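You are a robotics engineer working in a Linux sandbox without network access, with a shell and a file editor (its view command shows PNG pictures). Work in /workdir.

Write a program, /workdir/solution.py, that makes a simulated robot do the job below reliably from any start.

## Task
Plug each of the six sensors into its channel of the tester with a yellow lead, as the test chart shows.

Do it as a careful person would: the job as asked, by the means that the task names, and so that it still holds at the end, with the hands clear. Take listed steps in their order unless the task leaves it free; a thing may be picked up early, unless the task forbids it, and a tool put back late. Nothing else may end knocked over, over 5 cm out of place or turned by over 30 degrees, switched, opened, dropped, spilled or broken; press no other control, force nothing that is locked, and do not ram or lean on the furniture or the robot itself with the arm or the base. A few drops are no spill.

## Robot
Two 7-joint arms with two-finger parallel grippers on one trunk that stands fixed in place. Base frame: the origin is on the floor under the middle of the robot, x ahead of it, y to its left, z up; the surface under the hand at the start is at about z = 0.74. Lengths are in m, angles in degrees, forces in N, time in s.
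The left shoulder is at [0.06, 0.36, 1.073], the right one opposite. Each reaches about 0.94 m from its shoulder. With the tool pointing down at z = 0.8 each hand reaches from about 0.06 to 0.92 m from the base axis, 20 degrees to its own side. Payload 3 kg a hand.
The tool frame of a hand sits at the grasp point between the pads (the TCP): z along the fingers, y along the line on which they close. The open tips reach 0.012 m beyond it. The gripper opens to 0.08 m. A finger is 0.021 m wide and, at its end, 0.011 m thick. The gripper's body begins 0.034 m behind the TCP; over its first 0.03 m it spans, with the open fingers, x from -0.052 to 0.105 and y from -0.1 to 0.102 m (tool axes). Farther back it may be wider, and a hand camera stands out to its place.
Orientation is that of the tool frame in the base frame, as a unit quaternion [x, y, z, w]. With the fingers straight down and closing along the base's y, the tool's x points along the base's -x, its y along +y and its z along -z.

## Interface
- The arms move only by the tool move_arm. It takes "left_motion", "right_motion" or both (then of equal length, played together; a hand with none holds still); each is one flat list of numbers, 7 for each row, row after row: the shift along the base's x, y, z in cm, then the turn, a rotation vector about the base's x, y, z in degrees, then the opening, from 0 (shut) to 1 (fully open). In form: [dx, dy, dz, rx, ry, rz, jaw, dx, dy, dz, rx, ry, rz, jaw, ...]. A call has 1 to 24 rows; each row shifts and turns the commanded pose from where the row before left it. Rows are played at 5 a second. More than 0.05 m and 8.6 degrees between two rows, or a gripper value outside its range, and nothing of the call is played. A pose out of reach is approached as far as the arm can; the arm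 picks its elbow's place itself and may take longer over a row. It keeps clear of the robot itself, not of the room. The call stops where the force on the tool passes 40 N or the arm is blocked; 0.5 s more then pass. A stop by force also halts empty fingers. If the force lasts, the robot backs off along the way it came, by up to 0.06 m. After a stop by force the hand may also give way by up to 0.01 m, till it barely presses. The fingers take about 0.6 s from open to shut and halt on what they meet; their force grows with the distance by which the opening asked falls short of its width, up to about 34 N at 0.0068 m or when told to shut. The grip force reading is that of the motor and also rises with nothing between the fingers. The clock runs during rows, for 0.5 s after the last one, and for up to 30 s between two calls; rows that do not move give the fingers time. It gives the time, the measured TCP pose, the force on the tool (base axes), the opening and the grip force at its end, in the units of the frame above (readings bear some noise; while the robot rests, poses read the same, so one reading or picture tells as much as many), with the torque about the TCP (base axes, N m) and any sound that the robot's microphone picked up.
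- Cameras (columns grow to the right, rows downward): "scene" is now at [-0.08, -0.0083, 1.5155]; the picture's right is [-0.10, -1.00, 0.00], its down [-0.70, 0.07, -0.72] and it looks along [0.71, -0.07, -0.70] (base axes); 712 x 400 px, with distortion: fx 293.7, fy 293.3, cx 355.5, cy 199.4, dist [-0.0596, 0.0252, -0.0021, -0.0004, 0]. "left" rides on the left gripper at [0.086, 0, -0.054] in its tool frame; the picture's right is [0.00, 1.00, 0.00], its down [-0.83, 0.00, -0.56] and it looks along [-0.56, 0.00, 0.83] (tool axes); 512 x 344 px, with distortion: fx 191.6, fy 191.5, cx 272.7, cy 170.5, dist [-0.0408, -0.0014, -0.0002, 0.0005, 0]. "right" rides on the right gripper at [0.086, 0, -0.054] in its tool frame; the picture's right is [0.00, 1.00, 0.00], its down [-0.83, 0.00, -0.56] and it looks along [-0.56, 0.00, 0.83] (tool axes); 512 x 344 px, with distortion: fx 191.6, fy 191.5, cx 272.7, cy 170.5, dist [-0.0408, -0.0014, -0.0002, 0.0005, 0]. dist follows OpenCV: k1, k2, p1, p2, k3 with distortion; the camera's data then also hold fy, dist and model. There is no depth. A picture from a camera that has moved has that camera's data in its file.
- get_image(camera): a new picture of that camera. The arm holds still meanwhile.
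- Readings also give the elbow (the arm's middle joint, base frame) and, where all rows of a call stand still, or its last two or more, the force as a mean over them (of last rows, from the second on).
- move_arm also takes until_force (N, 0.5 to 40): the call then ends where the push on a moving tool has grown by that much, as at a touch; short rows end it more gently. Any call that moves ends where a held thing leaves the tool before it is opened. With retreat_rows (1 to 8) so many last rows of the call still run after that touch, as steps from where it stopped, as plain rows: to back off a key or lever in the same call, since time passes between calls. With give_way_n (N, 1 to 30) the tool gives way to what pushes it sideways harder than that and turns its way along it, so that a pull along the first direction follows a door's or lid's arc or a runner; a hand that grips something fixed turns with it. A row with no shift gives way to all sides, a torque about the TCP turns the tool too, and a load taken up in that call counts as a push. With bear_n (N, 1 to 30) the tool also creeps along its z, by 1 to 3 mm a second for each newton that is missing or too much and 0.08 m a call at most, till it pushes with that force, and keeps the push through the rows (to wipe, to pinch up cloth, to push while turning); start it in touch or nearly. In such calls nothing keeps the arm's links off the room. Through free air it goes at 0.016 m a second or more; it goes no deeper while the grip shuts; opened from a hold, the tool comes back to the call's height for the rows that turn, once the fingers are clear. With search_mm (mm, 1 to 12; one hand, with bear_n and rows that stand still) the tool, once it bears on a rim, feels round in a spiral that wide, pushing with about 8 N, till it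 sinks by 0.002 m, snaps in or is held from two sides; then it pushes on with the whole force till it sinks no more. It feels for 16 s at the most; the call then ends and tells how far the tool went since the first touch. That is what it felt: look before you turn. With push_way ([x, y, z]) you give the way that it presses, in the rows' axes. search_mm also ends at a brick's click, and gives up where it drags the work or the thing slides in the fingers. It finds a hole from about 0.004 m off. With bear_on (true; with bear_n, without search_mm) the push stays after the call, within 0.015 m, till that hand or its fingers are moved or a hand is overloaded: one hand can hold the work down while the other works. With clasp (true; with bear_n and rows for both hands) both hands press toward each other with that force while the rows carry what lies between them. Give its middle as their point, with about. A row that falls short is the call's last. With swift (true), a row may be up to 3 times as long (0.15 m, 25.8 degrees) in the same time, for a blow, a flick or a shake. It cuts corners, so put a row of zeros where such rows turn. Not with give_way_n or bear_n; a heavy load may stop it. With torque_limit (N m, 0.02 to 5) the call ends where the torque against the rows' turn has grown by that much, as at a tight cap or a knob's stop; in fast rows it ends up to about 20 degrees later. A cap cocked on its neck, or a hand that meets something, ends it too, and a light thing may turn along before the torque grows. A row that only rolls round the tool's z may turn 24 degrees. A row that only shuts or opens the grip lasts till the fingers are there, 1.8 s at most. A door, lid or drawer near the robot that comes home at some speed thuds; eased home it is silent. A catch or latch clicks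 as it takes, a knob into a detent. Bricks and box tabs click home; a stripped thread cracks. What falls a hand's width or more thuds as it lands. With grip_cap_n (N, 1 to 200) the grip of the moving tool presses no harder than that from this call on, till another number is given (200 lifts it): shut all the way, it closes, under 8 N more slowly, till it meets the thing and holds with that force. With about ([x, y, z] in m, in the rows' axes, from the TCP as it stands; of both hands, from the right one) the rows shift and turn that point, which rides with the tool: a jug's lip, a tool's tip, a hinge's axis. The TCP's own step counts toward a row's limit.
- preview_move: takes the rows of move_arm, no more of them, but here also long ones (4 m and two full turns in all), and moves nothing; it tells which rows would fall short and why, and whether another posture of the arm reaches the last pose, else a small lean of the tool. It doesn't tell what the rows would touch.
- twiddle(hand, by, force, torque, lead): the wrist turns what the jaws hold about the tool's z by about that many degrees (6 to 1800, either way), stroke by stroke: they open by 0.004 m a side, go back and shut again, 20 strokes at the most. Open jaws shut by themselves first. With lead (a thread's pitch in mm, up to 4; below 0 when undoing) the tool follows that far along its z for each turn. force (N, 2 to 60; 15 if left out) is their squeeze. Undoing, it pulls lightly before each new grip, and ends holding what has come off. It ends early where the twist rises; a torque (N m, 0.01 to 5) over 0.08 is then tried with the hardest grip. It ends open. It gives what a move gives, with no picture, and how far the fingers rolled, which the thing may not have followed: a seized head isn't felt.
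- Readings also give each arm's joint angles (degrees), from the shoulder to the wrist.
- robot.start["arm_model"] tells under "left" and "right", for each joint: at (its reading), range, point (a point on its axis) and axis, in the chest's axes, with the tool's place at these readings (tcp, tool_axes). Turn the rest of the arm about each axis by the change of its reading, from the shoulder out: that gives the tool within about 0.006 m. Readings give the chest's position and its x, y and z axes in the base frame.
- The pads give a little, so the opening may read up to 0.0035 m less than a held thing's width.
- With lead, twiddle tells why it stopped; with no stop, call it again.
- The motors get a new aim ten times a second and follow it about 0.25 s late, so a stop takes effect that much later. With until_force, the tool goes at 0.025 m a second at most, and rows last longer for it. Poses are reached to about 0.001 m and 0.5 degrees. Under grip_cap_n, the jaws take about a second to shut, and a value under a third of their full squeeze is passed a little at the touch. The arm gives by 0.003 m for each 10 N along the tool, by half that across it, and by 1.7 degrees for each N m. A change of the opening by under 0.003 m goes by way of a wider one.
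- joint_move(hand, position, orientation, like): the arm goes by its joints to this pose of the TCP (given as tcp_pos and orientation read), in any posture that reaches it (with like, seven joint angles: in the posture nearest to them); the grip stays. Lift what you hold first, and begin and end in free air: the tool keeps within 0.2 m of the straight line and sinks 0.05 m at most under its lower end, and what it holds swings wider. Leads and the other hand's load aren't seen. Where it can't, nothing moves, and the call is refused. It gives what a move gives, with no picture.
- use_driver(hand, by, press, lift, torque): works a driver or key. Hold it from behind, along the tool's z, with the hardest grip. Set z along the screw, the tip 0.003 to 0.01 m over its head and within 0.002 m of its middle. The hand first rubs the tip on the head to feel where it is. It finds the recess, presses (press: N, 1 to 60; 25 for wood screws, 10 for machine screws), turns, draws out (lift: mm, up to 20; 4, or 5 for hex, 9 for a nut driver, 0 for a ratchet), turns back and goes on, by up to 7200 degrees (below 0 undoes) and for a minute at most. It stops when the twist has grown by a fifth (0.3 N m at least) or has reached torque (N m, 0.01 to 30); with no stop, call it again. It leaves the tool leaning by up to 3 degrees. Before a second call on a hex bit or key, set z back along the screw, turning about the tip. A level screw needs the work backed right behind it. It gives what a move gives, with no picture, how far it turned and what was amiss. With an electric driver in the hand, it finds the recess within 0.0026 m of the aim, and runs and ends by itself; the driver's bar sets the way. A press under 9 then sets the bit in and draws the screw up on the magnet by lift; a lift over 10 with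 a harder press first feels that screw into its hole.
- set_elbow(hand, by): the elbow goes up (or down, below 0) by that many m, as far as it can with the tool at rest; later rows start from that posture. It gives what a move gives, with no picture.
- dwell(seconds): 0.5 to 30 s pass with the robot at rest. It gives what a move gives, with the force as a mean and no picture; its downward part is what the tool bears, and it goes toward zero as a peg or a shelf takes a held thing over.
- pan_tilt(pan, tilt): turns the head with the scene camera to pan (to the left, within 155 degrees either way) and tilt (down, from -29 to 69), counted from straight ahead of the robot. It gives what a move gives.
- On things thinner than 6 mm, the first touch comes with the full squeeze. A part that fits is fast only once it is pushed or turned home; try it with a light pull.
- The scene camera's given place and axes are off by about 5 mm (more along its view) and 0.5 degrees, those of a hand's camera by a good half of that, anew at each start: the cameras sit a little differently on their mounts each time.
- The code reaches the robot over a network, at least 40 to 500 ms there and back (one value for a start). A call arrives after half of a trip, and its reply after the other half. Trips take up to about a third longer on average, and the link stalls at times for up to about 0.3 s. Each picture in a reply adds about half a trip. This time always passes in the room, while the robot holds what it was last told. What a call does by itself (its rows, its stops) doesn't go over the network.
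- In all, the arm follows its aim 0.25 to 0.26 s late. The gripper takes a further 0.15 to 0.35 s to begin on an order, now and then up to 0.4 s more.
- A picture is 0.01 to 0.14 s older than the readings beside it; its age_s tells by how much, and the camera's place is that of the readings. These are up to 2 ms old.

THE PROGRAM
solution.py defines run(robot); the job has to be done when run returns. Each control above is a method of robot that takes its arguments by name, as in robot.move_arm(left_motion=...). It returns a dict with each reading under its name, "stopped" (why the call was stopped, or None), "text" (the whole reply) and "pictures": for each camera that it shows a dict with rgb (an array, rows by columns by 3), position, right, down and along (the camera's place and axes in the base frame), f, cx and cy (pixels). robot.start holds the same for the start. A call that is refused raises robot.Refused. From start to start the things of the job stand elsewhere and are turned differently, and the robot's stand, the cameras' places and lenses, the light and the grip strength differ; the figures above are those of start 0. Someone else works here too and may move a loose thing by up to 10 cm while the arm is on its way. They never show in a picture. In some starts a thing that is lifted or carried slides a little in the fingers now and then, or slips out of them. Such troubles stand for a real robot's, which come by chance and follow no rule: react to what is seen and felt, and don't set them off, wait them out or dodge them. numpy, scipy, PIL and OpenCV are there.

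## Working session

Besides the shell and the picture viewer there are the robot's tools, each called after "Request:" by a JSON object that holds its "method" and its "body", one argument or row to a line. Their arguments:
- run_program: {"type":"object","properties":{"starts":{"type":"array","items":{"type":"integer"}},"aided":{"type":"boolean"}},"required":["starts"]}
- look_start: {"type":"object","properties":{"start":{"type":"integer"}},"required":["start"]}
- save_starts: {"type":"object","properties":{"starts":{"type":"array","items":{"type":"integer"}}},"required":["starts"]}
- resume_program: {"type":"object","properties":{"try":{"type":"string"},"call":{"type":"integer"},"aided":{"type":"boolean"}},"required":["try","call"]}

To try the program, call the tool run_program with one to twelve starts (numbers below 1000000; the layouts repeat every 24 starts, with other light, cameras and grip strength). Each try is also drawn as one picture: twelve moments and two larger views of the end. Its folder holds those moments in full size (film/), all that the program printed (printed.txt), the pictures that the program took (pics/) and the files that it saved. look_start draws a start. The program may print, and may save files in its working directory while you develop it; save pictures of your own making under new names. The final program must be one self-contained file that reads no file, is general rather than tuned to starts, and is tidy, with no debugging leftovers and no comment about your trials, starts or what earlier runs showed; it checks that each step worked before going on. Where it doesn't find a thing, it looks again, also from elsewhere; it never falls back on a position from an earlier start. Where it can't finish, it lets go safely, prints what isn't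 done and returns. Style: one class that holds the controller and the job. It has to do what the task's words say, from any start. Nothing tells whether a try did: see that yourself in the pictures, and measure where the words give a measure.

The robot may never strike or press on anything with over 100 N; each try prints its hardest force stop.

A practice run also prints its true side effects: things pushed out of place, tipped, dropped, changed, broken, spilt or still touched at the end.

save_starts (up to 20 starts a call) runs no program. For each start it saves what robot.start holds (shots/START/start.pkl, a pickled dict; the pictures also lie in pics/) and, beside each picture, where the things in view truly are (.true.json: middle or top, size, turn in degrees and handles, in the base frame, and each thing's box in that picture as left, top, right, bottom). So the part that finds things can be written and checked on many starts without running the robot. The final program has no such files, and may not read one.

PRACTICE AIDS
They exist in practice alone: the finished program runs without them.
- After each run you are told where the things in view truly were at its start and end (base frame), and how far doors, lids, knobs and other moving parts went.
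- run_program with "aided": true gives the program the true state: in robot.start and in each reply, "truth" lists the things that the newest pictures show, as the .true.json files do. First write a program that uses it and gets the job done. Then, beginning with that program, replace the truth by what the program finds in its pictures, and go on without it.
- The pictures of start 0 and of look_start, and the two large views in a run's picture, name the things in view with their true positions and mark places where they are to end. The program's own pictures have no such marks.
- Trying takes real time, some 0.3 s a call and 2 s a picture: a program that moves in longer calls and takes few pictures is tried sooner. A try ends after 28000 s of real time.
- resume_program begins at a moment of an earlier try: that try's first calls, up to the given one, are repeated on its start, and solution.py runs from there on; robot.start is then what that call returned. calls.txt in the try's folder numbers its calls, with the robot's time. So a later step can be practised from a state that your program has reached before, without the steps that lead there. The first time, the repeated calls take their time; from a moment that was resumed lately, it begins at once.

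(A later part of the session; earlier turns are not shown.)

```bash
cd /workdir; cmp solution.py dev/final_053.py && echo same; wc -l solution.py; ls runs | tail -30; ls runs/054_start5028 runs/054_start5028/pics | head -90
```

```text
same
1199 solution.py
051_start3550
051_start3551
052_start3552
052_start3553
052_start3554
052_start3555
053_start5028
053_start5029
053_start5030
053_start5031
053_start5032
053_start5033
053_start5034
053_start5035
053_start5036
053_start5037
053_start5038
053_start5039
054_start5016
054_start5017
054_start5018
054_start5019
054_start5020
054_start5021
054_start5022
054_start5023
054_start5024
054_start5025
054_start5026
054_start5027ls: cannot access 'runs/054_start5028': No such file or directory
ls: cannot access 'runs/054_start5028/pics': No such file or directory
```

```bash
cd /workdir; for d in runs/054_start5016 runs/054_start5023 runs/053_start5028 runs/053_start5039 runs/054_start5017; do echo "== $d"; ls $d; cat $d/printed.txt | head; ls $d/pics | grep png | tr '\n' ' '; echo; done
```

```text
== runs/054_start5016
calls.txt
film
film.png
pics
printed.txt
solution.py
All six sensors are connected.
000_left.png 000_right.png 000_scene.png 004_left.png 005_right.png 007_left.png 008_right.png 011_left.png 012_right.png 016_left.png 017_right.png 023_left.png 024_right.png 032_right.png 037_right.png 052_left.png 054_left.png 057_left.png 059_left.png 061_left.png 100_left.png 105_left.png 118_right.png 120_right.png 123_right.png 125_right.png 127_right.png 168_left.png 170_left.png 173_left.png 175_left.png 181_left.png 183_left.png 185_left.png 187_left.png 189_left.png 191_left.png 193_left.png 196_left.png 236_right.png 240_right.png 252_left.png 255_left.png 257_left.png 259_left.png 261_left.png 293_left.png 298_left.png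 309_right.png 311_right.png 314_right.png 316_right.png 318_right.png 350_right.png 354_right.png 365_left.png 368_left.png 370_left.png 372_left.png 374_left.png 405_left.png 409_left.png 420_right.png 422_right.png 424_right.png 426_right.png 429_right.png 431_right.png 433_right.png 435_right.png 437_right.png 467_left.png 468_right.png 
== runs/054_start5023
calls.txt
film
film.png
pics
printed.txt
solution.py
All six sensors are connected.
000_left.png 000_right.png 000_scene.png 004_left.png 005_right.png 007_left.png 008_right.png 010_left.png 011_right.png 015_left.png 016_right.png 022_left.png 023_right.png 031_right.png 036_right.png 050_left.png 052_left.png 055_left.png 057_left.png 059_left.png 098_left.png 102_left.png 116_right.png 118_right.png 120_right.png 122_right.png 124_right.png 159_right.png 164_right.png 176_left.png 178_left.png 181_left.png 183_left.png 185_left.png 217_left.png 222_left.png 247_right.png 249_right.png 251_right.png 253_right.png 255_right.png 290_right.png 294_right.png 307_left.png 309_left.png 311_left.png 313_left.png 315_left.png 347_left.png 352_left.png 361_left.png 366_left.png 375_left.png 380_left.png 396_right.png 398_right.png 400_right.png 402_right.png 404_right.png 439_left.png 440_right.png 
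== runs/053_start5028
calls.txt
film
film.png
pics
printed.txt
solution.py
All six sensors are connected.
000_left.png 000_right.png 000_scene.png 004_left.png 005_right.png 007_left.png 008_right.png 011_left.png 012_right.png 016_left.png 017_right.png 023_left.png 024_right.png 032_right.png 037_right.png 054_left.png 056_left.png 059_left.png 061_left.png 063_left.png 102_left.png 106_left.png 120_right.png 122_right.png 124_right.png 126_right.png 129_right.png 164_right.png 168_right.png 182_left.png 184_left.png 186_left.png 188_left.png 191_left.png 225_left.png 229_left.png 241_right.png 244_right.png 246_right.png 248_right.png 250_right.png 284_right.png 288_right.png 300_left.png 302_left.png 304_left.png 306_left.png 308_left.png 340_left.png 344_left.png 356_right.png 358_right.png 360_right.png 362_right.png 364_right.png 395_left.png 397_left.png 399_left.png 401_left.png 403_left.png 439_left.png 440_right.png 
== runs/053_start5039
calls.txt
film
film.png
pics
printed.txt
solution.py
All six sensors are connected.
000_left.png 000_right.png 000_scene.png 004_left.png 005_right.png 007_left.png 008_right.png 011_left.png 012_right.png 016_left.png 017_right.png 023_left.png 024_right.png 032_right.png 037_right.png 052_left.png 054_left.png 057_left.png 059_left.png 061_left.png 100_left.png 105_left.png 119_right.png 121_right.png 123_right.png 125_right.png 128_right.png 162_right.png 166_right.png 179_left.png 181_left.png 183_left.png 185_left.png 187_left.png 219_left.png 223_left.png 235_right.png 237_right.png 239_right.png 241_right.png 243_right.png 275_right.png 279_right.png 286_right.png 290_right.png 297_right.png 301_right.png 316_left.png 318_left.png 320_left.png 322_left.png 324_left.png 355_left.png 359_left.png 371_right.png 373_right.png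 375_right.png 377_right.png 379_right.png 410_left.png 411_right.png 
== runs/054_start5017
calls.txt
film
film.png
pics
printed.txt
solution.py
All six sensors are connected.
000_left.png 000_right.png 000_scene.png 004_left.png 005_right.png 007_left.png 008_right.png 010_left.png 011_right.png 015_left.png 016_right.png 022_left.png 023_right.png 031_right.png 036_right.png 053_left.png 055_left.png 058_left.png 060_left.png 062_left.png 102_left.png 106_left.png 121_right.png 123_right.png 126_right.png 128_right.png 130_right.png 166_right.png 170_right.png 183_left.png 185_left.png 187_left.png 189_left.png 191_left.png 226_left.png 230_left.png 242_right.png 244_right.png 246_right.png 248_right.png 250_right.png 283_right.png 287_right.png 299_left.png 301_left.png 303_left.png 305_left.png 307_left.png 337_left.png 342_left.png 353_right.png 355_right.png 357_right.png 359_right.png 362_right.png 399_left.png 400_right.png 
```

```bash
cd /workdir; sed -n 1,420p solution.py
```

```text
"""Wires six sensors to the channels of a tester, as the test chart shows.

For each lead one hand lifts a plug off the table, the other hand takes the plug that then hangs
below it, and the two plug their ends into the channel and the sensor.
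"""
import itertools

import cv2
import numpy as np
from scipy import ndimage
from scipy.optimize import least_squares, linear_sum_assignment
from scipy.spatial.transform import Rotation

HANDS = ("left", "right")
OTHER = {"left": "right", "right": "left"}
SIDE = {"left": 1, "right": -1}
X, Y, Z = np.eye(3)
FLIP = np.diag([1.0, -1, -1])

# Sizes of the parts (m).
TABLE = 0.74
SOCKET_HEIGHT = 0.061
SEAT_DEPTH = 0.009
PITCH = 0.048
PLUG_HALF = 0.025
BODY_HALF = 0.0063
LEAD_WIDTH = 0.0475
LEAD_LEG = 0.16

# Weight of a lead (N).
LEAD_WEIGHT = 0.31

# Corners of a plug's bevelled body, of its boot and of the first bit of cable, with z along the pin (m).
RING = np.array([(np.cos(a), np.sin(a), 0) for a in np.arange(12) * np.pi / 6])
BODY = np.array([np.multiply(signs, (0.0051, 0.0051, 0.0117) + bevel) - 0.0009 * Z
                 for signs in itertools.product((-1, 1), repeat=3) for bevel in 0.0012 * np.eye(3)])
BOOT = np.r_[0.004 * RING - 0.0138 * Z, 0.0025 * RING - 0.0237 * Z]
CABLE = np.r_[0.0021 * RING - 0.0237 * Z, 0.0021 * RING - 0.046 * Z]

# Leeway of a plug's fitted pose along and about the base's axes (mm, degrees).
LYING = (9, 9, 0.01, 0.01, 0.01, 20)
HANGING = (9, 9, 9, 4, 4, 40)

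# Leeway of a hand camera on its mount, along and about its own axes (mm, degrees).
CAMERA_SEAT = (1.7, 1.7, 5, 0.2, 0.2, 0.25)

# Tilts of a hand that holds a plug upright: at the tester and at the sensors.
SIDE_TILT = 59
FRONT_TILT = 66

# Gap between the fingers as they come down on a lying plug, and how far above its centre an upright one is held (m).
PICK_OPENING = 0.025
GRIP_HEIGHT = 0.0055

# A lead that is held up: the heights of the hand and of the lower plug, and that plug's level distance from it (m).
HOLD_HEIGHT = 1.31
HANG_HEIGHT = 0.94
HANG_REACH = 0.07

# The arms' posture at rest, with the wrist bent down (degrees).
HOME_JOINTS = [6, -10, 0, 126, -15, 66, -77]

HUES = {"red": 0, "yellow": 44, "green": 135, "blue": 220, "purple": 280}


def unit(v):
    v = np.asarray(v, float)
    return v / np.linalg.norm(v, axis=-1, keepdims=True)


def turn(axis, degrees):
    return Rotation.from_rotvec(np.asarray(axis, float) * degrees, degrees=True).as_matrix()


def heading(degrees):
    return turn(Z, degrees)[:, 0]


def bearing(v):
    return np.degrees(np.arctan2(v[1], v[0]))


def wrap(degrees, period=360):
    return (degrees + period / 2) % period - period / 2


def to_pixels(view, points):
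    """Columns and rows at which a view shows points of the base frame."""
    c = (np.asarray(points, float) - view["place"]) @ view["axes"]
    depth = np.maximum(c[..., 2], 1e-3)
    x, y = c[..., 0] / depth, c[..., 1] / depth
    k1, k2, p1, p2, k3 = view["dist"]
    r = np.minimum(x * x + y * y, 4.0)
    gain = 1 + r * (k1 + r * (k2 + r * k3))
    u = view["f"] * (x * gain + 2 * p1 * x * y + p2 * (r + 2 * x * x)) + view["cx"]
    v = view["fy"] * (y * gain + p1 * (r + 2 * y * y) + 2 * p2 * x * y) + view["cy"]
    return np.stack([u, v], -1)


def to_rays(view, pixels):
    matrix = np.array([[view["f"], 0, view["cx"]], [0, view["fy"], view["cy"]], [0, 0, 1]])
    flat = cv2.undistortPointsIter(np.asarray(pixels, float).reshape(-1, 1, 2), matrix, np.asarray(view["dist"], float),
                                   None, None, (3, 30, 1e-9)).reshape(-1, 2)
    return unit(np.c_[flat, np.ones(len(flat))] @ view["axes"].T)


def sample(view, image, points, outside=0.0):
    """Values of an image of this view at points of the base frame."""
    pixels = to_pixels(view, points).astype(np.float32)
    shape = pixels.shape[:-1]
    pixels = pixels.reshape(-1, 2)
    count = len(pixels)
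    pixels = np.resize(pixels, (-(-count // 512), 512, 2))
    values = cv2.remap(image, pixels, None, cv2.INTER_LINEAR, borderValue=(outside,) * 3)
    return values.reshape(-1, *image.shape[2:])[:count].reshape(*shape, *image.shape[2:])


def grid(middle, half_rows, half_columns, step, down=-X, right=-Y):
    """Points of a plane, laid out as a picture; level planes have ahead at the top."""
    rows, columns = (np.arange(-round(h / step), round(h / step) + 1) * step for h in (half_rows, half_columns))
    return np.asarray(middle) + rows[:, None, None] * down + columns[None, :, None] * right


def match(image, template):
    pad = template.shape[0] // 2
    image = cv2.copyMakeBorder(image.astype(np.float32), pad, pad, pad, pad, cv2.BORDER_REPLICATE)
    return cv2.matchTemplate(image, template.astype(np.float32), cv2.TM_CCOEFF_NORMED)


def peaks(score, spacing, floor):
    rows, columns = np.nonzero((score == ndimage.maximum_filter(score, spacing)) & (score > floor))
    return sorted(zip(rows, columns), key=lambda at: -score[at])


def colour_name(rgb):
    hue, saturation, _ = cv2.cvtColor(np.float32([[rgb]]), cv2.COLOR_RGB2HSV)[0, 0]
    return "white" if saturation < 0.3 else min(HUES, key=lambda name: abs(wrap(hue - HUES[name])))


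class Wiring:
    """The controller and the job.

    A pose is x, y, z, yaw, tilt and roll. At yaw 0 the hand's camera is ahead of the fingers, and yaw turns it toward
    the hand's own side; tilt swings the fingers from straight down toward the camera's side. Sockets 0 to 5 are the
    tester's and 6 to 11 the sensors', each from left to right. A step that fails raises RuntimeError.
    """

    def __init__(self, robot):
        self.robot = robot
        self.now = robot.start
        self.jaw = dict.fromkeys(HANDS, 1.0)
        self.grip = dict.fromkeys(HANDS)
        self.seat = {hand: np.zeros(6) for hand in HANDS}
        self.table_colour = {}
        self.sockets = self.board = self.upper = None
        self.seated = {}
        self.route = []
        self.missed = []
        self.heard = []
        self.lower_height = HANG_HEIGHT

    # ---- Arms

    def pose(self, hand):
        axes = Rotation.from_quat(self.now[hand + "_orientation"]).as_matrix()
        yaw, roll, tilt = Rotation.from_matrix(axes @ FLIP).as_euler("ZXY", degrees=True)
        return np.r_[self.now[hand + "_tcp_pos"], wrap(SIDE[hand] * yaw - 118) + 118, -tilt, roll]

    @staticmethod
    def tool_axes(hand, pose):
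        return Rotation.from_euler("ZXY", (SIDE[hand] * pose[3], pose[5], -pose[4]), degrees=True).as_matrix() @ FLIP

    def width(self, hand):
        return self.now[hand + "_gripper_width"]

    def take_reply(self, reply):
        """Keeps the readings and sounds of a reply and checks that the held plugs are still there."""
        self.now = {**self.now, **reply}
        for line in reply["text"].splitlines():
            if line.startswith("heard:"):
                self.heard += line[6:].replace(",", " ").split()
        stopped = reply.get("stopped") or ""
        lost = [hand for hand in HANDS if self.grip[hand]
                and (self.width(hand) < 0.0008 or "left the tool" in stopped and f"{hand} hand" in stopped)]
        for hand in HANDS:
            if hand in lost:
                self.grip[hand] = None
            elif self.grip[hand] and self.width(hand) < 0.0095:
                self.grip[hand]["square"] = False
        if lost:
            raise RuntimeError(f"a plug slipped out of the {lost[0]} hand")

    def motions(self, rows):
        """The robot's arguments for these rows of each hand, with the jaws as they are meant to stand."""
        return {hand + "_motion": [float(value) for row in rows[hand] for value in (*row, self.jaw[hand])]
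                for hand in rows}

    def play(self, rows, **options):
        self.take_reply(self.robot.move_arm(**self.motions(rows), **options))

    def rows_along(self, hand, poses):
        turns = Rotation.from_matrix([self.tool_axes(hand, pose) for pose in poses])
        return np.c_[100 * np.diff(poses[:, :3], axis=0), (turns[1:] * turns[:-1].inv()).as_rotvec(degrees=True)]

    def move(self, goals, step=0.045, least=1, **options):
        """Takes the hands smoothly to their poses in at least so many rows; tells whether they got there."""
        starts = {hand: self.pose(hand) for hand in goals}
        ways = {hand: np.r_[goal, np.zeros(6 - len(goal))] - starts[hand] for hand, goal in goals.items()}
        count = 1.6 * max(max(np.linalg.norm(way[:3]) / step, np.linalg.norm(way[3:]) / 8) for way in ways.values())
        calls = int(count // 24) + 1
        ease = 0.5 - 0.5 * np.cos(np.linspace(0, np.pi, max(int(count / calls) + 1, least) + 1))
        for call in range(calls):
            shares = (call + ease[:, None]) / calls
            self.play({hand: self.rows_along(hand, starts[hand] + shares * ways[hand]) for hand in goals}, **options)
            if self.now["stopped"]:
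                return False
        errors = [self.pose(hand) - starts[hand] - ways[hand] for hand in goals]
        return all(np.linalg.norm(error[:3]) < 0.02 and np.linalg.norm(error[3:]) < 6 for error in errors)

    def go(self, goals, **options):
        """A move that has to arrive; it is tried a second time, more slowly."""
        if not self.move(goals, **options) and not self.move(goals, **{**options, "step": 0.015}):
            raise RuntimeError("an arm can't get to its place")

    def settle(self, hand, goal):
        """Takes out what is left of the way to a pose."""
        for _ in range(2):
            if np.linalg.norm(self.pose(hand)[:3] - goal[:3]) > 0.001:
                self.move({hand: goal}, step=0.005, least=2)

    def shifted(self, hand, shift):
        return self.pose(hand) + np.r_[shift, 0, 0, 0]

    def hold_still(self, hand, rows, **options):
        self.play({hand: np.zeros((rows, 6))}, **options)

    def set_jaw(self, hand, opening):
        self.grip[hand] = None
        self.jaw[hand] = opening / 0.08
        self.hold_still(hand, 2)

    def shut_on_plug(self, hand, tip, tilt, square=True):
        """Shuts the fingers on a plug and tells whether they hold it.

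        Its pin ends at tip, and it stands upright at that tilt of the hand. A plug that doesn't sit square in the
        fingers is only fit to hold its lead up by.
        """
        self.set_jaw(hand, 0)
        self.hold_still(hand, 1)
        if not 0.0105 < self.width(hand) < 0.0148:
            return False
        pose = self.pose(hand)
        tip = (tip - pose[:3]) @ self.tool_axes(hand, pose) * (1, 0, 1)
        self.grip[hand] = {"tip": tip, "tilt": tilt, "square": square, "yaw": 90, "tries": 0}
        return True

    def bears_second_lead(self, hand):
        """Weighs what hangs from a hand, for as long as the noise leaves the answer in doubt."""
        excess = []
        while len(excess) < 6 and abs(sum(excess)) <= 0.11 * np.sqrt(len(excess)):
            self.take_reply(self.robot.dwell(seconds=6))
            excess.append(-self.now[hand + "_mean force"][2] - 1.5 * LEAD_WEIGHT)
        return sum(excess) > 0

    def can_reach(self, hand, goal):
        rows = self.rows_along(hand, np.linspace(self.pose(hand), goal, 7))
        reply = self.robot.preview_move(**self.motions({hand: rows}))
        return "fall short" not in reply["text"]

    # ---- Pictures

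    def placed(self, view):
        """Sets a view's place and axes from its given ones and the camera's fitted seat (mm, degrees)."""
        seat = self.seat.get(view["camera"], np.zeros(6))
        given = np.column_stack([view["right"], view["down"], view["along"]])
        view["place"] = view["position"] + given @ seat[:3] / 1000
        view["axes"] = given @ turn(seat[3:], 1)
        return view

    def make_view(self, camera, picture):
        return self.placed({**picture, "camera": camera, "rgb": np.float32(picture["rgb"])})

    def look(self, camera):
        reply = self.robot.get_image(camera=camera)
        self.take_reply(reply)
        return self.make_view(camera, reply["pictures"][camera])

    def look_with_both(self, ahead, outward, height, yaw, tilt):
        self.go({hand: np.r_[self.beside(hand, ahead, outward, height), yaw, tilt] for hand in HANDS})
        return [self.look(hand) for hand in HANDS]

    # ---- Sockets

    @staticmethod
    def socket_template(kind, step):
        reach, hole, rim = (0.016, 0.0033, 0.012) if kind == "channel" else (0.0065, 0.0038, 1.0)
        radius = np.linalg.norm(grid([0, 0, 0], reach, reach, step), axis=-1)
        return cv2.GaussianBlur(np.float32((radius > hole) & (radius < rim)), None, 0.0012 / step)

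    def socket_score(self, view, kind, points, step):
        patch = sample(view, view["rgb"], points)
        return match(patch.mean(-1) if kind == "channel" else patch.max(-1), self.socket_template(kind, step)), patch

    def find_sockets(self, view):
        """The tester's six rings and the row of sensors before them, each from left to right."""
        step = 0.0015
        points = grid([0.72, 0, TABLE + SOCKET_HEIGHT], 0.27, 0.36, step)
        score, patch = self.socket_score(view, "channel", points, step)
        rings = np.array([points[at] for at in peaks(score, 15, 0.7)[:12]]).reshape(-1, 3)
        steps = np.arange(6)[:, None] / 5
        rows = [a + steps * (b - a) for a in rings for b in rings
                if a[1] > b[1] and abs(np.linalg.norm(b - a) / (5 * PITCH) - 1) < 0.1]
        rows = [row for row in rows if np.linalg.norm(row[:, None] - rings, axis=-1).min(1).max() < 0.004]
        if not rows:
            return None
        channels = rows[0]
        along = unit(channels[5] - channels[0])
        front = np.cross(along, Z)
        points = grid(channels.mean(0) + 0.14 * front, 0.09, 0.18, step, front, along)
        score, patch = self.socket_score(view, "sensor", points, step)
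        score = ndimage.maximum_filter(score, 3) + 3 * ndimage.uniform_filter(np.ptp(patch, axis=-1), 9) / patch.mean()
        pitch = np.linalg.norm(channels[5] - channels[0]) / 5 / step
        comb = sum(ndimage.shift(score, (0, -(k - 2.5) * pitch), order=1) for k in range(6))
        row, column = np.unravel_index(comb.argmax(), comb.shape)
        shift = (0.05 + row * step) * front + (column * step - 0.18) * along
        return np.vstack([channels, channels + shift]) if comb.max() > 6 else None

    def sight_socket(self, view, index, reach):
        """The pixel at which a view shows this socket, if it does so clearly."""
        kind = "channel" if index < 6 else "sensor"
        sight = self.sockets[index] - view["place"]
        if np.linalg.norm(sight) > 0.48 or unit(sight)[2] > -0.55:
            return None
        step = 0.0004
        points = grid(self.sockets[index], 0.016 + reach, 0.016 + reach, step)
        score, _ = self.socket_score(view, kind, points, step)
        score[np.linalg.norm(points - self.sockets[index], axis=-1) > reach] = 0
        if score.max() < 0.88:
            return None
        weight = np.maximum(score - 0.95 * score.max(), 0)
        return to_pixels(view, np.tensordot(weight, points, 2) / weight.sum())

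    def adjust(self, views):
        """Fits the sockets and the seats of both hand cameras to all views together."""
        for reach in (0.008, 0.003):
            sights = [(view, {k: self.sight_socket(view, k, reach) for k in range(12)}) for view in views]
            sights = [(view, {k: pixel for k, pixel in seen.items() if pixel is not None}) for view, seen in sights]
            sights = [(view, list(seen), np.array(list(seen.values()))) for view, seen in sights if seen]
            guess = self.sockets

            def misfit(x):
                self.seat = dict(zip(HANDS, x[:12].reshape(2, 6)))
                self.sockets = guess + x[12:].reshape(12, 3) / 1000
                errors = [(to_pixels(self.placed(view), self.sockets[seen]) - pixels).ravel() / 0.25
                          for view, seen, pixels in sights]
                bends = [np.diff(row, 2, axis=0).ravel() / 0.0004 for row in (self.sockets[:6], self.sockets[6:])]
                return np.concatenate(errors + bends + [x[:12] / np.tile(CAMERA_SEAT, 2), x[12:] / 20])

            start = np.r_[self.seat["left"], self.seat["right"], np.zeros(36)]
            errors = misfit(least_squares(misfit, start, loss="soft_l1", f_scale=2).x)
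        counts = np.bincount([k for _, seen, _ in sights for k in seen], minlength=12)
        return min(counts[:6].sum(), counts[6:].sum()) >= 14 and np.median(np.abs(errors)) < 1.5

    def read_sensors(self, views):
        """The colours of the sensors, from left to right."""
        rim = 0.0072 * np.array([heading(a) for a in range(0, 360, 20)])
        colours = []
        for view in views:
            white = np.median(sample(view, view["rgb"], self.sockets[:6, None] + rim), (0, 1))
            colours.append(np.median(sample(view, view["rgb"], self.sockets[6:, None] + rim), 1) / white)
        return [colour_name(rgb) for rgb in np.median(colours, 0)]

    # ---- Chart

    @staticmethod
    def swatch_pixels(view):
        """Middles of the small, square, strongly coloured patches in a view, by colour."""
        rgb = cv2.GaussianBlur(view["rgb"], None, 0.7)
        grey = rgb[rgb.mean(-1) > np.median(rgb.mean(-1))]
        rgb = rgb / np.median(grey, 0)
        labels, count = ndimage.label(np.ptp(rgb, axis=-1) > 0.42 * rgb.max(-1))
        found = []
        for k in 1 + np.nonzero(np.bincount(labels.ravel())[1:] > 100)[0]:
            pixels = np.float32(np.argwhere(labels == k)[:, ::-1])
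            sides = np.add(cv2.minAreaRect(pixels)[1], 1)
            if len(pixels) > 0.75 * sides.prod() and sides.max() < min(2 * sides.min(), 60):
                found.append((colour_name(np.median(rgb[labels == k], 0)), pixels.mean(0)))
        return found

    @staticmethod
    def triangulate(sights):
        """The point nearest to the rays of (view, pixel) pairs, and how far they miss it."""
        across = [np.eye(3) - np.outer(ray, ray) for ray in (to_rays(view, pixel)[0] for view, pixel in sights)]
        point = np.linalg.solve(sum(across), sum(m @ view["place"] for m, (view, _) in zip(across, sights)))
        return point, max(np.linalg.norm(m @ (point - view["place"])) for m, (view, _) in zip(across, sights))

    @staticmethod
    def read_digits(glyphs):
        """The digits 1 to 6, each used once, that fit six ink pictures best, and the worst fit."""
        def boxed(ink):
            x, y, width, height = cv2.boundingRect(np.uint8(ink > 0.5 * ink.max()))
            ink = cv2.resize(np.float32(ink[y:y + height, x:x + width]), (20, 30), interpolation=cv2.INTER_AREA)
            ink = cv2.GaussianBlur(ink, None, 1.2).ravel()
            return unit(ink - ink.mean())

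        fonts = cv2.FONT_HERSHEY_SIMPLEX, cv2.FONT_HERSHEY_DUPLEX, cv2.FONT_HERSHEY_COMPLEX
        models = [[boxed(cv2.putText(np.zeros((120, 120), np.uint8), str(digit), (15, 100), font, 3.5, 255, weight))
                   for font in fonts for weight in (12, 18)] for digit in range(1, 7)]
        fit = np.einsum("gp,dmp->gdm", [boxed(glyph) for glyph in glyphs], models).max(-1)
        rows, digits = linear_sum_assignment(-fit)
        return (digits + 1).tolist(), fit[rows, digits].min()

    def read_channels(self, views):
        """The numbers printed behind the tester's sockets, from left to right."""
        along = unit(self.sockets[5] - self.sockets[0])
        front = np.cross(along, Z)
        glyphs = []
        for socket in self.sockets[:6]:
            view = min(views, key=lambda v: np.linalg.norm(v["place"] - socket))
            patch = sample(view, view["rgb"], grid(socket - 0.036 * front, 0.019, 0.018, 0.0005, front, along)).mean(-1)
```

```bash
cd /workdir; sed -n 800,1199p solution.py
```

```text
                    return True
        return False

    def take_lying(self, hand, view, plug, pose, square):
        """Grips a lying plug and lifts it. After a miss the fingers come down before or behind it and slide there."""
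        centre, pin = plug["centre"], plug["pin"]
        axes = self.tool_axes(hand, pose)
        back = -axes[:, 2] * (1, 1, 0)
        points = pose[:3] + np.vstack(self.hand_points(PICK_OPENING)) @ axes.T
        slides = np.outer(((0,), (0.045, -0.04), (-0.04, 0.045))[self.misses(plug) % 3], pin)
        slide = next((slide for slide in slides if self.clearance(points + slide).min() > 0.004), 0 * pin)
        self.missed.append(centre)
        self.jaw[hand] = PICK_OPENING / 0.08
        self.go({hand: pose + np.r_[0.03 * back + 0.13 * Z - 0.015 * X, 0, 0, 0]})
        self.go({hand: pose + np.r_[0.04 * Z, 0, 0, 0]}, step=0.025)
        seen, _, fit = self.fit_plug([view, self.look(hand)], centre, plug["axes"], LYING)
        if fit > 0.6:
            centre, pose = seen, pose + np.r_[seen - centre, 0, 0, 0]
        elif self.misses(plug) > 1:
            # It has stayed in its place, so it lies propped up and will sit aslant in the fingers.
            square = False
        else:
            raise RuntimeError("the plug isn't where it was")
        self.go({hand: pose + np.r_[slide + 0.012 * Z, 0, 0, 0]}, step=0.012)
        if self.move({hand: pose + np.r_[slide, 0, 0, 0]}, step=0.0025, until_force=6) and slide.any():
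            self.move({hand: pose}, step=0.005, until_force=6)
        if np.linalg.norm((self.pose(hand) - pose)[:3]) > 0.004:
            raise RuntimeError("something is in the way of the fingers")
        if not self.shut_on_plug(hand, centre - PLUG_HALF * heading(SIDE[hand] * pose[3]), pose[4] + 90, square):
            self.set_jaw(hand, PICK_OPENING)
            raise RuntimeError("the fingers didn't get the plug")
        self.missed.clear()
        held = self.pose(hand)
        lifted = np.r_[held[:3] + (min(0.78 - held[0], 0), 0.05 * SIDE[hand], 0.2), held[3], 0]
        self.go({hand: self.shifted(hand, 0.03 * Z)}, step=0.015)
        self.go({hand: lifted}, step=0.03)

    def hang_pose(self, hand, outward=0.18):
        """Where a hand holds a lead up; however it is turned, the other plug hangs about equally far to the side."""
        extra, yaw = self.grip[hand]["tilt"] - SIDE_TILT, self.grip[hand]["yaw"]
        outward += HANG_REACH * (1 - heading(yaw)[1])
        return np.r_[0.66 - 0.0005 * extra, outward * SIDE[hand], HOLD_HEIGHT + 0.0007 * extra, yaw, 0]

    @staticmethod
    def hanging_place(hand, pose):
        """Where the free plug is to be expected when a hand holds its lead up at this pose."""
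        return np.r_[pose[:2], HANG_HEIGHT] + HANG_REACH * heading(SIDE[hand] * pose[3])

    def turn_next_time(self, hand, degrees):
        """If the other plug isn't caught, the hand that holds the lead up will show it turned by so much."""
        self.grip[hand]["yaw"] = np.clip(wrap(self.pose(hand)[3] + degrees - 120) + 120, -30, 270)

    def lift_clear(self, hand):
        """Lifts the held lead high and over to this hand's side, with the other hand out of the way."""
        other, side = OTHER[hand], SIDE[hand]
        self.route, self.upper = [], hand
        pose = self.pose(hand)
        if pose[2] > HOLD_HEIGHT - 0.015:
            return
        self.park(other)
        if side * pose[1] < 0:
            self.go({other: self.shifted(other, (-0.04, -0.15 * side, 0))})
        if abs(pose[3] - 90) > 60 or side * pose[1] < 0:
            self.go({hand: (0.62, side * np.clip(side * pose[1], -0.15, 0.45), 1.27, *pose[3:5])}, step=0.025)
            self.go({hand: (0.62, 0.29 * side, 1.29, max(pose[3], 45), 0)}, step=0.03)

    def hang(self, hand):
        """Lets the held lead hang free on this hand's side and brings up the other hand."""
        other, side = OTHER[hand], SIDE[hand]
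        self.lift_clear(hand)
        self.go({hand: self.hang_pose(hand, 0.29), other: (0.53, -0.12 * side, 1.02, 0, FRONT_TILT)},
                step=0.035, least=18)
        self.jaw[other] = 0.6
        ready = self.hanging_place(hand, self.hang_pose(hand)) + (-0.13, -0.05 * side, 0.04)
        self.go({hand: self.hang_pose(hand), other: np.r_[ready, 0, FRONT_TILT]}, least=18)

    def lay_down(self, hand):
        """Lays the hanging lead out on the table on this hand's side, to be taken by another plug next time."""
        tilt = min(self.grip[hand]["tilt"] - 90, 0)
        self.move({hand: np.r_[self.beside(hand, 0.01, 0.35, 1.25), 65, 0]}, step=0.03)
        self.move({hand: np.r_[self.beside(hand, 0.04, 0.36, 1.05), 65, 0]}, step=0.02)
        self.move({hand: np.r_[self.beside(hand, -0.04, 0.24, TABLE + 0.06), 65, tilt]}, step=0.02)
        self.move({hand: self.shifted(hand, -0.042 * Z)}, step=0.005, until_force=6)
        self.missed += [self.pose(hand)[:3] * (1, 1, 0) + TABLE * Z] * 3
        self.set_jaw(hand, 0.03)

    def put_back(self, hand):
        self.park(OTHER[hand])
        self.lift_clear(hand)
        self.lay_down(hand)

    def shake(self, hand):
        """Shakes the held lead low over the table, so that a second one that came up with it falls off."""
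        self.park(OTHER[hand])
        for tilt in (0, -50):
            self.go({hand: np.r_[self.beside(hand, -0.03, 0.26, 1.27), 90, tilt]}, step=0.03)
            self.play({hand: np.outer((-7, 7) * 4 + (0,), (0, 0, 1, 0, 0, 0))}, swift=True)

    def watch_hanging(self, hand, expected):
        """Waits till the hanging plug is still; returns a view of it and where that shows it."""
        spots = []
        for seconds in (0.5, *(1.5, 1.9, 2.3) * 7):
            self.take_reply(self.robot.dwell(seconds=seconds))
            view = self.look(hand)
            spots = [*spots[-2:], self.spot_hanging(view, expected)]
            found = [spot for spot in spots if spot is not None]
            if len(spots) == 3 and not found:
                break
            if len(found) == 3 and np.ptp(found, axis=0).max() < 0.005:
                return view, found[-1]
        return None

    def catch(self, hand, tilt):
        """Takes the plug that hangs from the other hand, coming from the front, provided that lead hangs alone."""
        holder = OTHER[hand]
        if not self.bears_second_lead(holder):
            self.turn_next_time(holder, 25 if self.pose(holder)[3] < 180 else -25)
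            near, centre, axes, fit = self.find_hanging(hand)
            if not self.cable_below(near, centre):
                self.take_hanging(hand, tilt, near, centre, axes, fit)
                return
        if self.grip[holder]["tries"] == 1:
            self.shake(holder)
        else:
            self.put_back(holder)
        raise RuntimeError("a second lead came up with the held one")

    def find_hanging(self, hand):
        """Looks at the plug that hangs from the other hand; returns a near view and the plug's centre, axes and fit."""
        side = SIDE[OTHER[hand]]
        expected = self.hanging_place(OTHER[hand], self.pose(OTHER[hand]))
        for back, inward, up in ((0.13, 0.05, 0.04), (0.14, 0.02, 0.12), (0.16, 0.11, 0.02)):
            place = expected + (-back, -inward * side, up)
            if np.linalg.norm(self.pose(hand)[:3] - place) > 0.01:
                self.go({hand: np.r_[place, 0, FRONT_TILT]})
            seen = self.watch_hanging(hand, expected)
            if seen:
                view, spot = seen
                self.go({hand: np.r_[spot + (-0.075, -0.09 * side, 0.005), 0, FRONT_TILT]})
                near = self.look(hand)
                return near, *self.locate_hanging([view, near], spot)
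        raise RuntimeError("the hanging plug wasn't found")

    def take_hanging(self, hand, tilt, view, centre, axes, fit):
        """Looks at a hanging plug once more from close by and grips it. A kinked lead must lean away from the hand."""
        pin = axes[:, 2]
        if fit < 0.6:
            raise RuntimeError("the hanging plug isn't seen clearly")
        if np.linalg.norm(pin[:2]) > 0.36 and abs(bearing(pin)) > 40:
            self.turn_next_time(OTHER[hand], SIDE[hand] * bearing(pin))
            raise RuntimeError("the hanging plug leans the wrong way")
        yaw = np.clip(wrap(SIDE[hand] * bearing(axes[:, 0]) + 11.5, 90) - 11.5, -35, 12)
        self.go({hand: self.catch_pose(hand, centre, pin, yaw, tilt, 0.055)[0]})
        centre, axes, fit = self.locate_hanging([view, self.look(hand)], centre)
        pose, tip, upright = self.catch_pose(hand, centre, axes[:, 2], yaw, tilt, 0.005)
        if fit > 0.78 and 53 < upright < 88:
            self.go({hand: pose}, step=0.015)
            if self.shut_on_plug(hand, tip, upright):
                self.lower_height = max(centre[2], HANG_HEIGHT)
                return
        self.let_go(hand)
        raise RuntimeError("the hanging plug wasn't caught")

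    @staticmethod
    def catch_pose(hand, centre, pin, yaw, tilt, short):
        """The pose so far short of a hanging plug, its pin's end once it is gripped, and the tilt that rights it."""
        approach = heading(SIDE[hand] * yaw)
        lean = np.degrees(np.arctan2(pin @ approach, -pin[2]))
        swing = turn(np.cross(approach, Z), lean)
        tilt = np.clip(tilt + lean, tilt, 92)
        pose = np.r_[centre + swing @ (GRIP_HEIGHT * Z - short * approach), yaw, tilt, 0]
        return pose, centre - swing @ (PLUG_HALF * Z), tilt - lean

    def let_go(self, hand):
        self.set_jaw(hand, 0.048)
        self.go({hand: self.shifted(hand, -0.08 * heading(SIDE[hand] * self.pose(hand)[3]))}, step=0.025)

    def swap(self):
        """With a plug in each hand, lowers the upper hand and raises the lower one to its own side."""
        first, second = self.upper, OTHER[self.upper]
        side = SIDE[first]
        tilt, other_tilt = self.grip[first]["tilt"], self.grip[second]["tilt"]
        for a, b in (((0.64, 0.26 * side, 1.22, 45, 30), (0.6, 0.08 * side, 1.0, 0, other_tilt)),
                     ((0.6, 0.16 * side, 1.14, 0, min(tilt, 75)), (0.6, -0.12 * side, 1.14, 0, other_tilt)),
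                     ((0.6, -0.06 * side, 1.0, 0, min(tilt, 75)), (0.64, -0.24 * side, 1.23, 45, 30)),
                     ((0.63, -0.24 * side, self.lower_height + 0.02, 0, min(tilt, 75)), self.hang_pose(second))):
            self.go({first: a, second: b}, step=0.03)
        self.upper = second

    def carry(self, channel, sensor):
        """Brings the upper plug over the channel; the lower hand waits on the inner side, so the slack falls there."""
        top, low = self.upper, OTHER[self.upper]
        side, tilt = SIDE[top], self.grip[top]["tilt"]
        over = self.plug_pose(top, channel, self.grip[top], 0)
        ahead, _, height = self.sockets[sensor]
        wait = np.r_[ahead - 0.03, self.sockets[channel][1] - 0.04 * side, height, 0, FRONT_TILT, 0]
        self.route = [{hand: self.pose(hand) for hand in HANDS}]
        below = (0.6, 0.22 * side, self.lower_height + 0.02, 0, FRONT_TILT)
        for a, b in (((0.66, 0.26 * side, 1.27, 235, 0), below),
                     ((0.66, 0.29 * side, 1.25, 270, tilt), below),
                     ((0.74, 0.27 * side, 1.22, 270, tilt), (0.6, 0.22 * side, 1.02, 0, FRONT_TILT)),
                     (over + (-0.01, 0.03 * side, 0.235, 0, 0, 0), wait + (-0.01, 0, 0.2, 0, 0, 0)),
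                     (over + (0, 0, 0.04, 0, 0, 0), wait + (0, 0, 0.11, 0, 0, 0))):
            self.route.append({top: a, low: b})
            self.go(self.route[-1], step=0.04)

    def carry_back(self):
        while self.route:
            self.go(self.route[-1], step=0.03)
            self.route.pop()

    def plug_in(self, hand, socket):
        """Seats the held plug: brushes cables off the socket, feels for the hole and pushes till the plug snaps in."""
        grip = self.grip[hand]
        way = heading(SIDE[hand] * self.plug_pose(hand, socket, grip, 0)[3])

        def at(along, above, aside=0.0):
            return self.plug_pose(hand, socket, grip, above) + np.r_[along * way + aside * np.cross(Z, way), 0, 0, 0]
        if socket >= 6:
            self.go({hand: at(-0.05, 0.075)}, step=0.03)
            self.go({hand: at(-0.05, 0.005)}, step=0.02)
        for attempt, (miss, sweep) in enumerate(((0, 0), (0, 0), (0, 1), (0.005, -1), (-0.005, 0))):
            height = 0.002 if attempt else 0.004
            snaps = self.heard.count("snap")
            if socket >= 6 or attempt:
                brush = ((0, 0.016 * sweep), (0, -0.012 * sweep)) if sweep else ((-0.018, 0), (0.012, 0))
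                for along, aside in brush:
                    self.move({hand: at(miss + along, height, aside)}, step=0.008, until_force=8)
            if self.move({hand: at(miss, height)}, step=0.006, until_force=8):
                self.settle(hand, at(miss, height))
            if not grip["square"] or np.linalg.norm((self.pose(hand) - at(miss, height))[:3]) > 0.006:
                # The plug has slid too far in the fingers to be pushed on.
                break
            self.hold_still(hand, 3, bear_n=16, search_mm=6, push_way=[0, 0, -1])
            if self.heard.count("snap") == snaps and -0.014 < self.pose(hand)[2] - at(0, 0)[2] < -0.002:
                self.hold_still(hand, 6, bear_n=24, push_way=[0, 0, -1])
            went = (self.pose(hand) - at(0, 0))[:3]
            if self.heard.count("snap") > snaps and np.linalg.norm(went[:2]) < 0.02:
                self.seated[socket] = hand
                self.set_jaw(hand, 0.023)
                self.park(hand)
                return
            self.move({hand: np.r_[self.pose(hand)[:2], at(0, 0.02)[2:]]}, step=0.01)
            if went[2] < -0.02:
                # The pin went down past the socket, so it isn't where the hand takes it to be.
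                break
            if -0.014 < went[2] < -0.004 and 0.002 < abs(went @ way) < 0.014:
                # The pin sank in beside its aim without a snap, so the plug sits aslant in the fingers.
                grip["tip"] = grip["tip"] - (went @ way) * way @ self.tool_axes(hand, at(0, 0))
                grip["tilt"] = np.clip(grip["tilt"] + np.degrees(went @ way / 0.028), 50, 90)
            self.go({hand: at(0 if sweep else -0.018, 0.012)}, step=0.01)
        grip["square"] = False
        self.go({hand: self.shifted(hand, 0.06 * Z)}, step=0.02)
        raise RuntimeError("a plug doesn't go in")

    def unplug(self, socket):
        """Takes hold of a seated plug with the hand that put it in and pulls it out."""
        hand = self.seated[socket]
        other = OTHER[hand]
        yaw, tilt = (270, SIDE_TILT) if socket < 6 else (0, FRONT_TILT)
        back = -heading(SIDE[hand] * yaw)
        pose, tip, _ = self.catch_pose(hand, self.sockets[socket] + (PLUG_HALF - SEAT_DEPTH) * Z, -Z, yaw, tilt, 0.005)
        if self.grip[other]:
            self.go({other: self.route[-1][other]}, step=0.02)
        else:
            self.park(other)
        self.park(hand)
        self.jaw[hand] = 0.026 / 0.08
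        if socket < 6:
            self.go({hand: self.home(hand, yaw, tilt)})
        self.go({hand: pose + np.r_[0.12 * back + 0.13 * Z, 0, 0, 0]})
        self.go({hand: pose + np.r_[0.05 * back + 0.012 * Z, 0, 0, 0]}, step=0.025)
        self.move({hand: pose}, step=0.008, until_force=10)
        self.settle(hand, pose)
        if not self.shut_on_plug(hand, tip, tilt):
            raise RuntimeError("a seated plug can't be gripped")
        pops = self.heard.count("pop")
        for _ in range(3):
            if self.move({hand: pose + (0, 0, 0.03, 0, 0, 0)}, step=0.004):
                break
        else:
            self.set_jaw(hand, 0.023)
            raise RuntimeError("a seated plug doesn't come out")
        del self.seated[socket]
        if self.heard.count("pop") > pops:
            self.heard.remove("pop")

    # ---- Job

    def advance(self, channel, sensor):
        """Does the next step of one connection, from whatever state the lead is in."""
        top = "left" if channel < 3 else "right"
        low = OTHER[top]
        holders = [hand for hand in HANDS if self.grip[hand]]
        plugged = [socket for socket in (channel, sensor) if socket in self.seated]
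        if plugged == [channel] and holders == [low] and self.grip[low]["square"]:
            self.plug_in(low, sensor)
        elif plugged:
            self.unplug(plugged[0])
        elif not holders:
            if not self.pick(top, channel) and not self.pick(low, channel):
                raise RuntimeError("no lead lies within reach")
        elif len(holders) == 1 and self.grip[holders[0]]["tries"] == 6:
            self.put_back(holders[0])
        elif len(holders) == 1:
            self.grip[holders[0]]["tries"] += 1
            self.hang(holders[0])
            self.catch(OTHER[holders[0]], FRONT_TILT if holders[0] == top else SIDE_TILT)
        elif self.route:
            self.carry_back()
        elif not self.grip[OTHER[self.upper]]["square"]:
            self.let_go(OTHER[self.upper])
        elif self.upper != top or not self.grip[top]["square"]:
            self.swap()
        else:
            self.carry(channel, sensor)
            self.plug_in(top, channel)

    def connect(self, channel, sensor):
        """Wires one sensor to its channel, starting afresh from what the hands hold after each setback."""
        setbacks = 0
        while not (channel in self.seated and sensor in self.seated):
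            try:
                self.advance(channel, sensor)
            except (RuntimeError, self.robot.Refused) as trouble:
                setbacks += 1
                if setbacks > 20:
                    raise
        self.route = []

    def check_sockets(self):
        """Looks at the sockets from both sides and forgets the plugs that have come out."""
        views = self.look_with_both(-0.12, 0.14, 1.0, 0, 55)
        self.go({hand: self.home(hand) for hand in HANDS})
        for socket in list(self.seated):
            bare = any(self.sight_socket(view, socket, 0.003) is not None for view in views)
            centre = self.sockets[[socket]] + 0.0155 * Z
            plug = max(self.plug_score(view, centre, -Z, (0.027, 0.03))[0] for view in views)
            if bare and plug < 0.4:
                del self.seated[socket]
        self.heard.clear()

    def next_pair(self, pairs):
        """The innermost open connection that a hand can still get at from the tester's side."""
        for channel, sensor in sorted(pairs, key=lambda pair: (abs(pair[0] - 2.5), -pair[0])):
            outer = range(channel) if channel < 3 else range(channel + 1, 6)
            if not {channel, sensor} <= set(self.seated) and not set(outer) & set(self.seated):
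                return channel, sensor
        return None

    def leave(self):
        """Lays down what the hands hold and takes them clear."""
        if all(self.grip.values()):
            self.carry_back()
            self.let_go(OTHER[self.upper])
        for hand in HANDS:
            if self.grip[hand] and self.route:
                self.move({hand: np.r_[0.6, self.pose(hand)[1], 0.9, 0, FRONT_TILT]}, step=0.02)
                self.move({hand: self.shifted(hand, -0.1 * Z)}, step=0.01, until_force=8)
                self.set_jaw(hand, 0.03)
            elif self.grip[hand]:
                self.put_back(hand)
        for hand in HANDS:
            self.park(hand)

    def clear_hands(self):
        """Tries to leave in good order; failing that, opens the hands where they are and draws them back."""
        for attempt in range(4):
            try:
                if attempt > 1:
                    for hand in HANDS:
                        self.set_jaw(hand, 0.03)
                self.leave()
                return
            except (RuntimeError, self.robot.Refused) as trouble:
                print(f"While clearing the hands: {trouble}")

    def run(self):
        pairs = []
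        try:
            pairs = self.survey()
            for _ in range(9):
                pair = self.next_pair(pairs)
                if not pair:
                    break
                self.connect(*pair)
                if "pop" in self.heard or not self.next_pair(pairs):
                    self.check_sockets()
        except (RuntimeError, self.robot.Refused) as trouble:
            print(f"Stopped: {trouble}")
            self.clear_hands()
        left = [sensor - 5 for channel, sensor in pairs if not {channel, sensor} <= set(self.seated)]
        if left or not pairs:
            print("Not connected, counted from the left: sensors", *(left or range(1, 7)))
        else:
            print("All six sensors are connected.")


def run(robot):
    Wiring(robot).run()
```

```bash
cd /workdir; cat > /tmp/mont.py <<'E'
import sys,cv2,numpy as np
out=sys.argv[1]; cols=int(sys.argv[2]); fs=sys.argv[3:]
ims=[]
for f in fs:
    im=cv2.imread(f); im=cv2.resize(im,(512,344))
    cv2.putText(im,f.split('start')[1].replace('/pics/',' '),(5,18),cv2.FONT_HERSHEY_SIMPLEX,0.55,(0,0,255),2)
    ims.append(im)
while len(ims)%cols: ims.append(np.zeros_like(ims[0]))
cv2.imwrite(out,np.vstack([np.hstack(ims[i:i+cols]) for i in range(0,len(ims),cols)]))
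E
P=runs/054_start5016/pics; python3 /tmp/mont.py /tmp/m5016.png 3 $P/168_left.png $P/175_left.png $P/181_left.png $P/189_left.png $P/196_left.png $P/420_right.png $P/429_right.png $P/437_right.png $P/468_right.png
P=runs/053_start5028/pics; python3 /tmp/mont.py /tmp/m5028.png 3 $P/356_right.png $P/364_right.png $P/395_left.png $P/399_left.png $P/403_left.png $P/439_left.png
P=runs/053_start5039/pics; python3 /tmp/mont.py /tmp/m5039.png 3 $P/275_right.png $P/279_right.png $P/286_right.png $P/290_right.png $P/297_right.png $P/301_right.png
P=runs/054_start5023/pics; python3 /tmp/mont.py /tmp/m5023.png 3 $P/347_left.png $P/352_left.png $P/361_left.png $P/366_left.png $P/375_left.png $P/380_left.png
sed -n 160,215p runs/054_start5016/calls.txt; echo; sed -n 355,442p runs/053_start5028/calls.txt
```

```text
160 377.9 s get_image
161 382.0 s move_arm
162 384.1 s move_arm
163 385.1 s move_arm
164 387.9 s move_arm
165 391.4 s move_arm
166 395.0 s move_arm
167 397.9 s move_arm
168 401.7 s move_arm
169 405.5 s move_arm
170 409.0 s move_arm
171 410.6 s move_arm
172 413.8 s move_arm
173 416.1 s move_arm
174 418.9 s move_arm
175 420.3 s move_arm
176 421.4 s move_arm
177 431.7 s move_arm
178 433.2 s move_arm
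179 435.4 s move_arm
180 437.7 s move_arm
181 442.5 s move_arm
182 447.2 s move_arm
183 449.7 s joint_move
184 452.1 s move_arm
185 454.0 s move_arm
186 456.4 s move_arm
187 458.7 s move_arm
188 460.2 s move_arm
189 461.4 s move_arm
190 466.6 s move_arm
191 468.4 s move_arm
192 470.6 s move_arm
193 472.9 s move_arm
194 477.9 s move_arm
195 480.3 s move_arm
196 480.5 s get_image
197 482.2 s preview_move
198 485.0 s move_arm
199 486.9 s move_arm
200 487.2 s get_image
201 489.1 s move_arm
202 491.5 s move_arm
203 493.1 s move_arm
204 494.1 s move_arm
205 495.6 s move_arm
206 498.4 s move_arm
207 503.3 s move_arm
208 507.7 s move_arm
209 514.4 s dwell
210 515.7 s dwell
211 516.0 s get_image
212 518.5 s dwell
213 518.7 s get_image
214 521.5 s dwell
215 521.7 s get_image

355 913.2 s move_arm
356 914.3 s move_arm
357 917.5 s move_arm
358 921.3 s move_arm
359 925.2 s move_arm
360 928.4 s move_arm
361 932.3 s move_arm
362 936.2 s move_arm
363 940.1 s move_arm
364 942.0 s move_arm
365 944.7 s move_arm
366 947.2 s move_arm
367 950.2 s move_arm
368 951.5 s move_arm
369 955.2 s move_arm
370 957.0 s move_arm
371 959.3 s move_arm
372 961.9 s move_arm
373 966.6 s move_arm
374 971.4 s move_arm
375 972.7 s move_arm
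376 974.8 s move_arm
377 977.4 s move_arm
378 979.9 s move_arm
379 981.6 s move_arm
380 982.9 s move_arm
381 987.3 s move_arm
382 989.3 s move_arm
383 991.6 s move_arm
384 994.1 s move_arm
385 999.3 s move_arm
386 1004.2 s move_arm
387 1004.7 s get_image
388 1005.3 s get_image
389 1010.4 s move_arm
```

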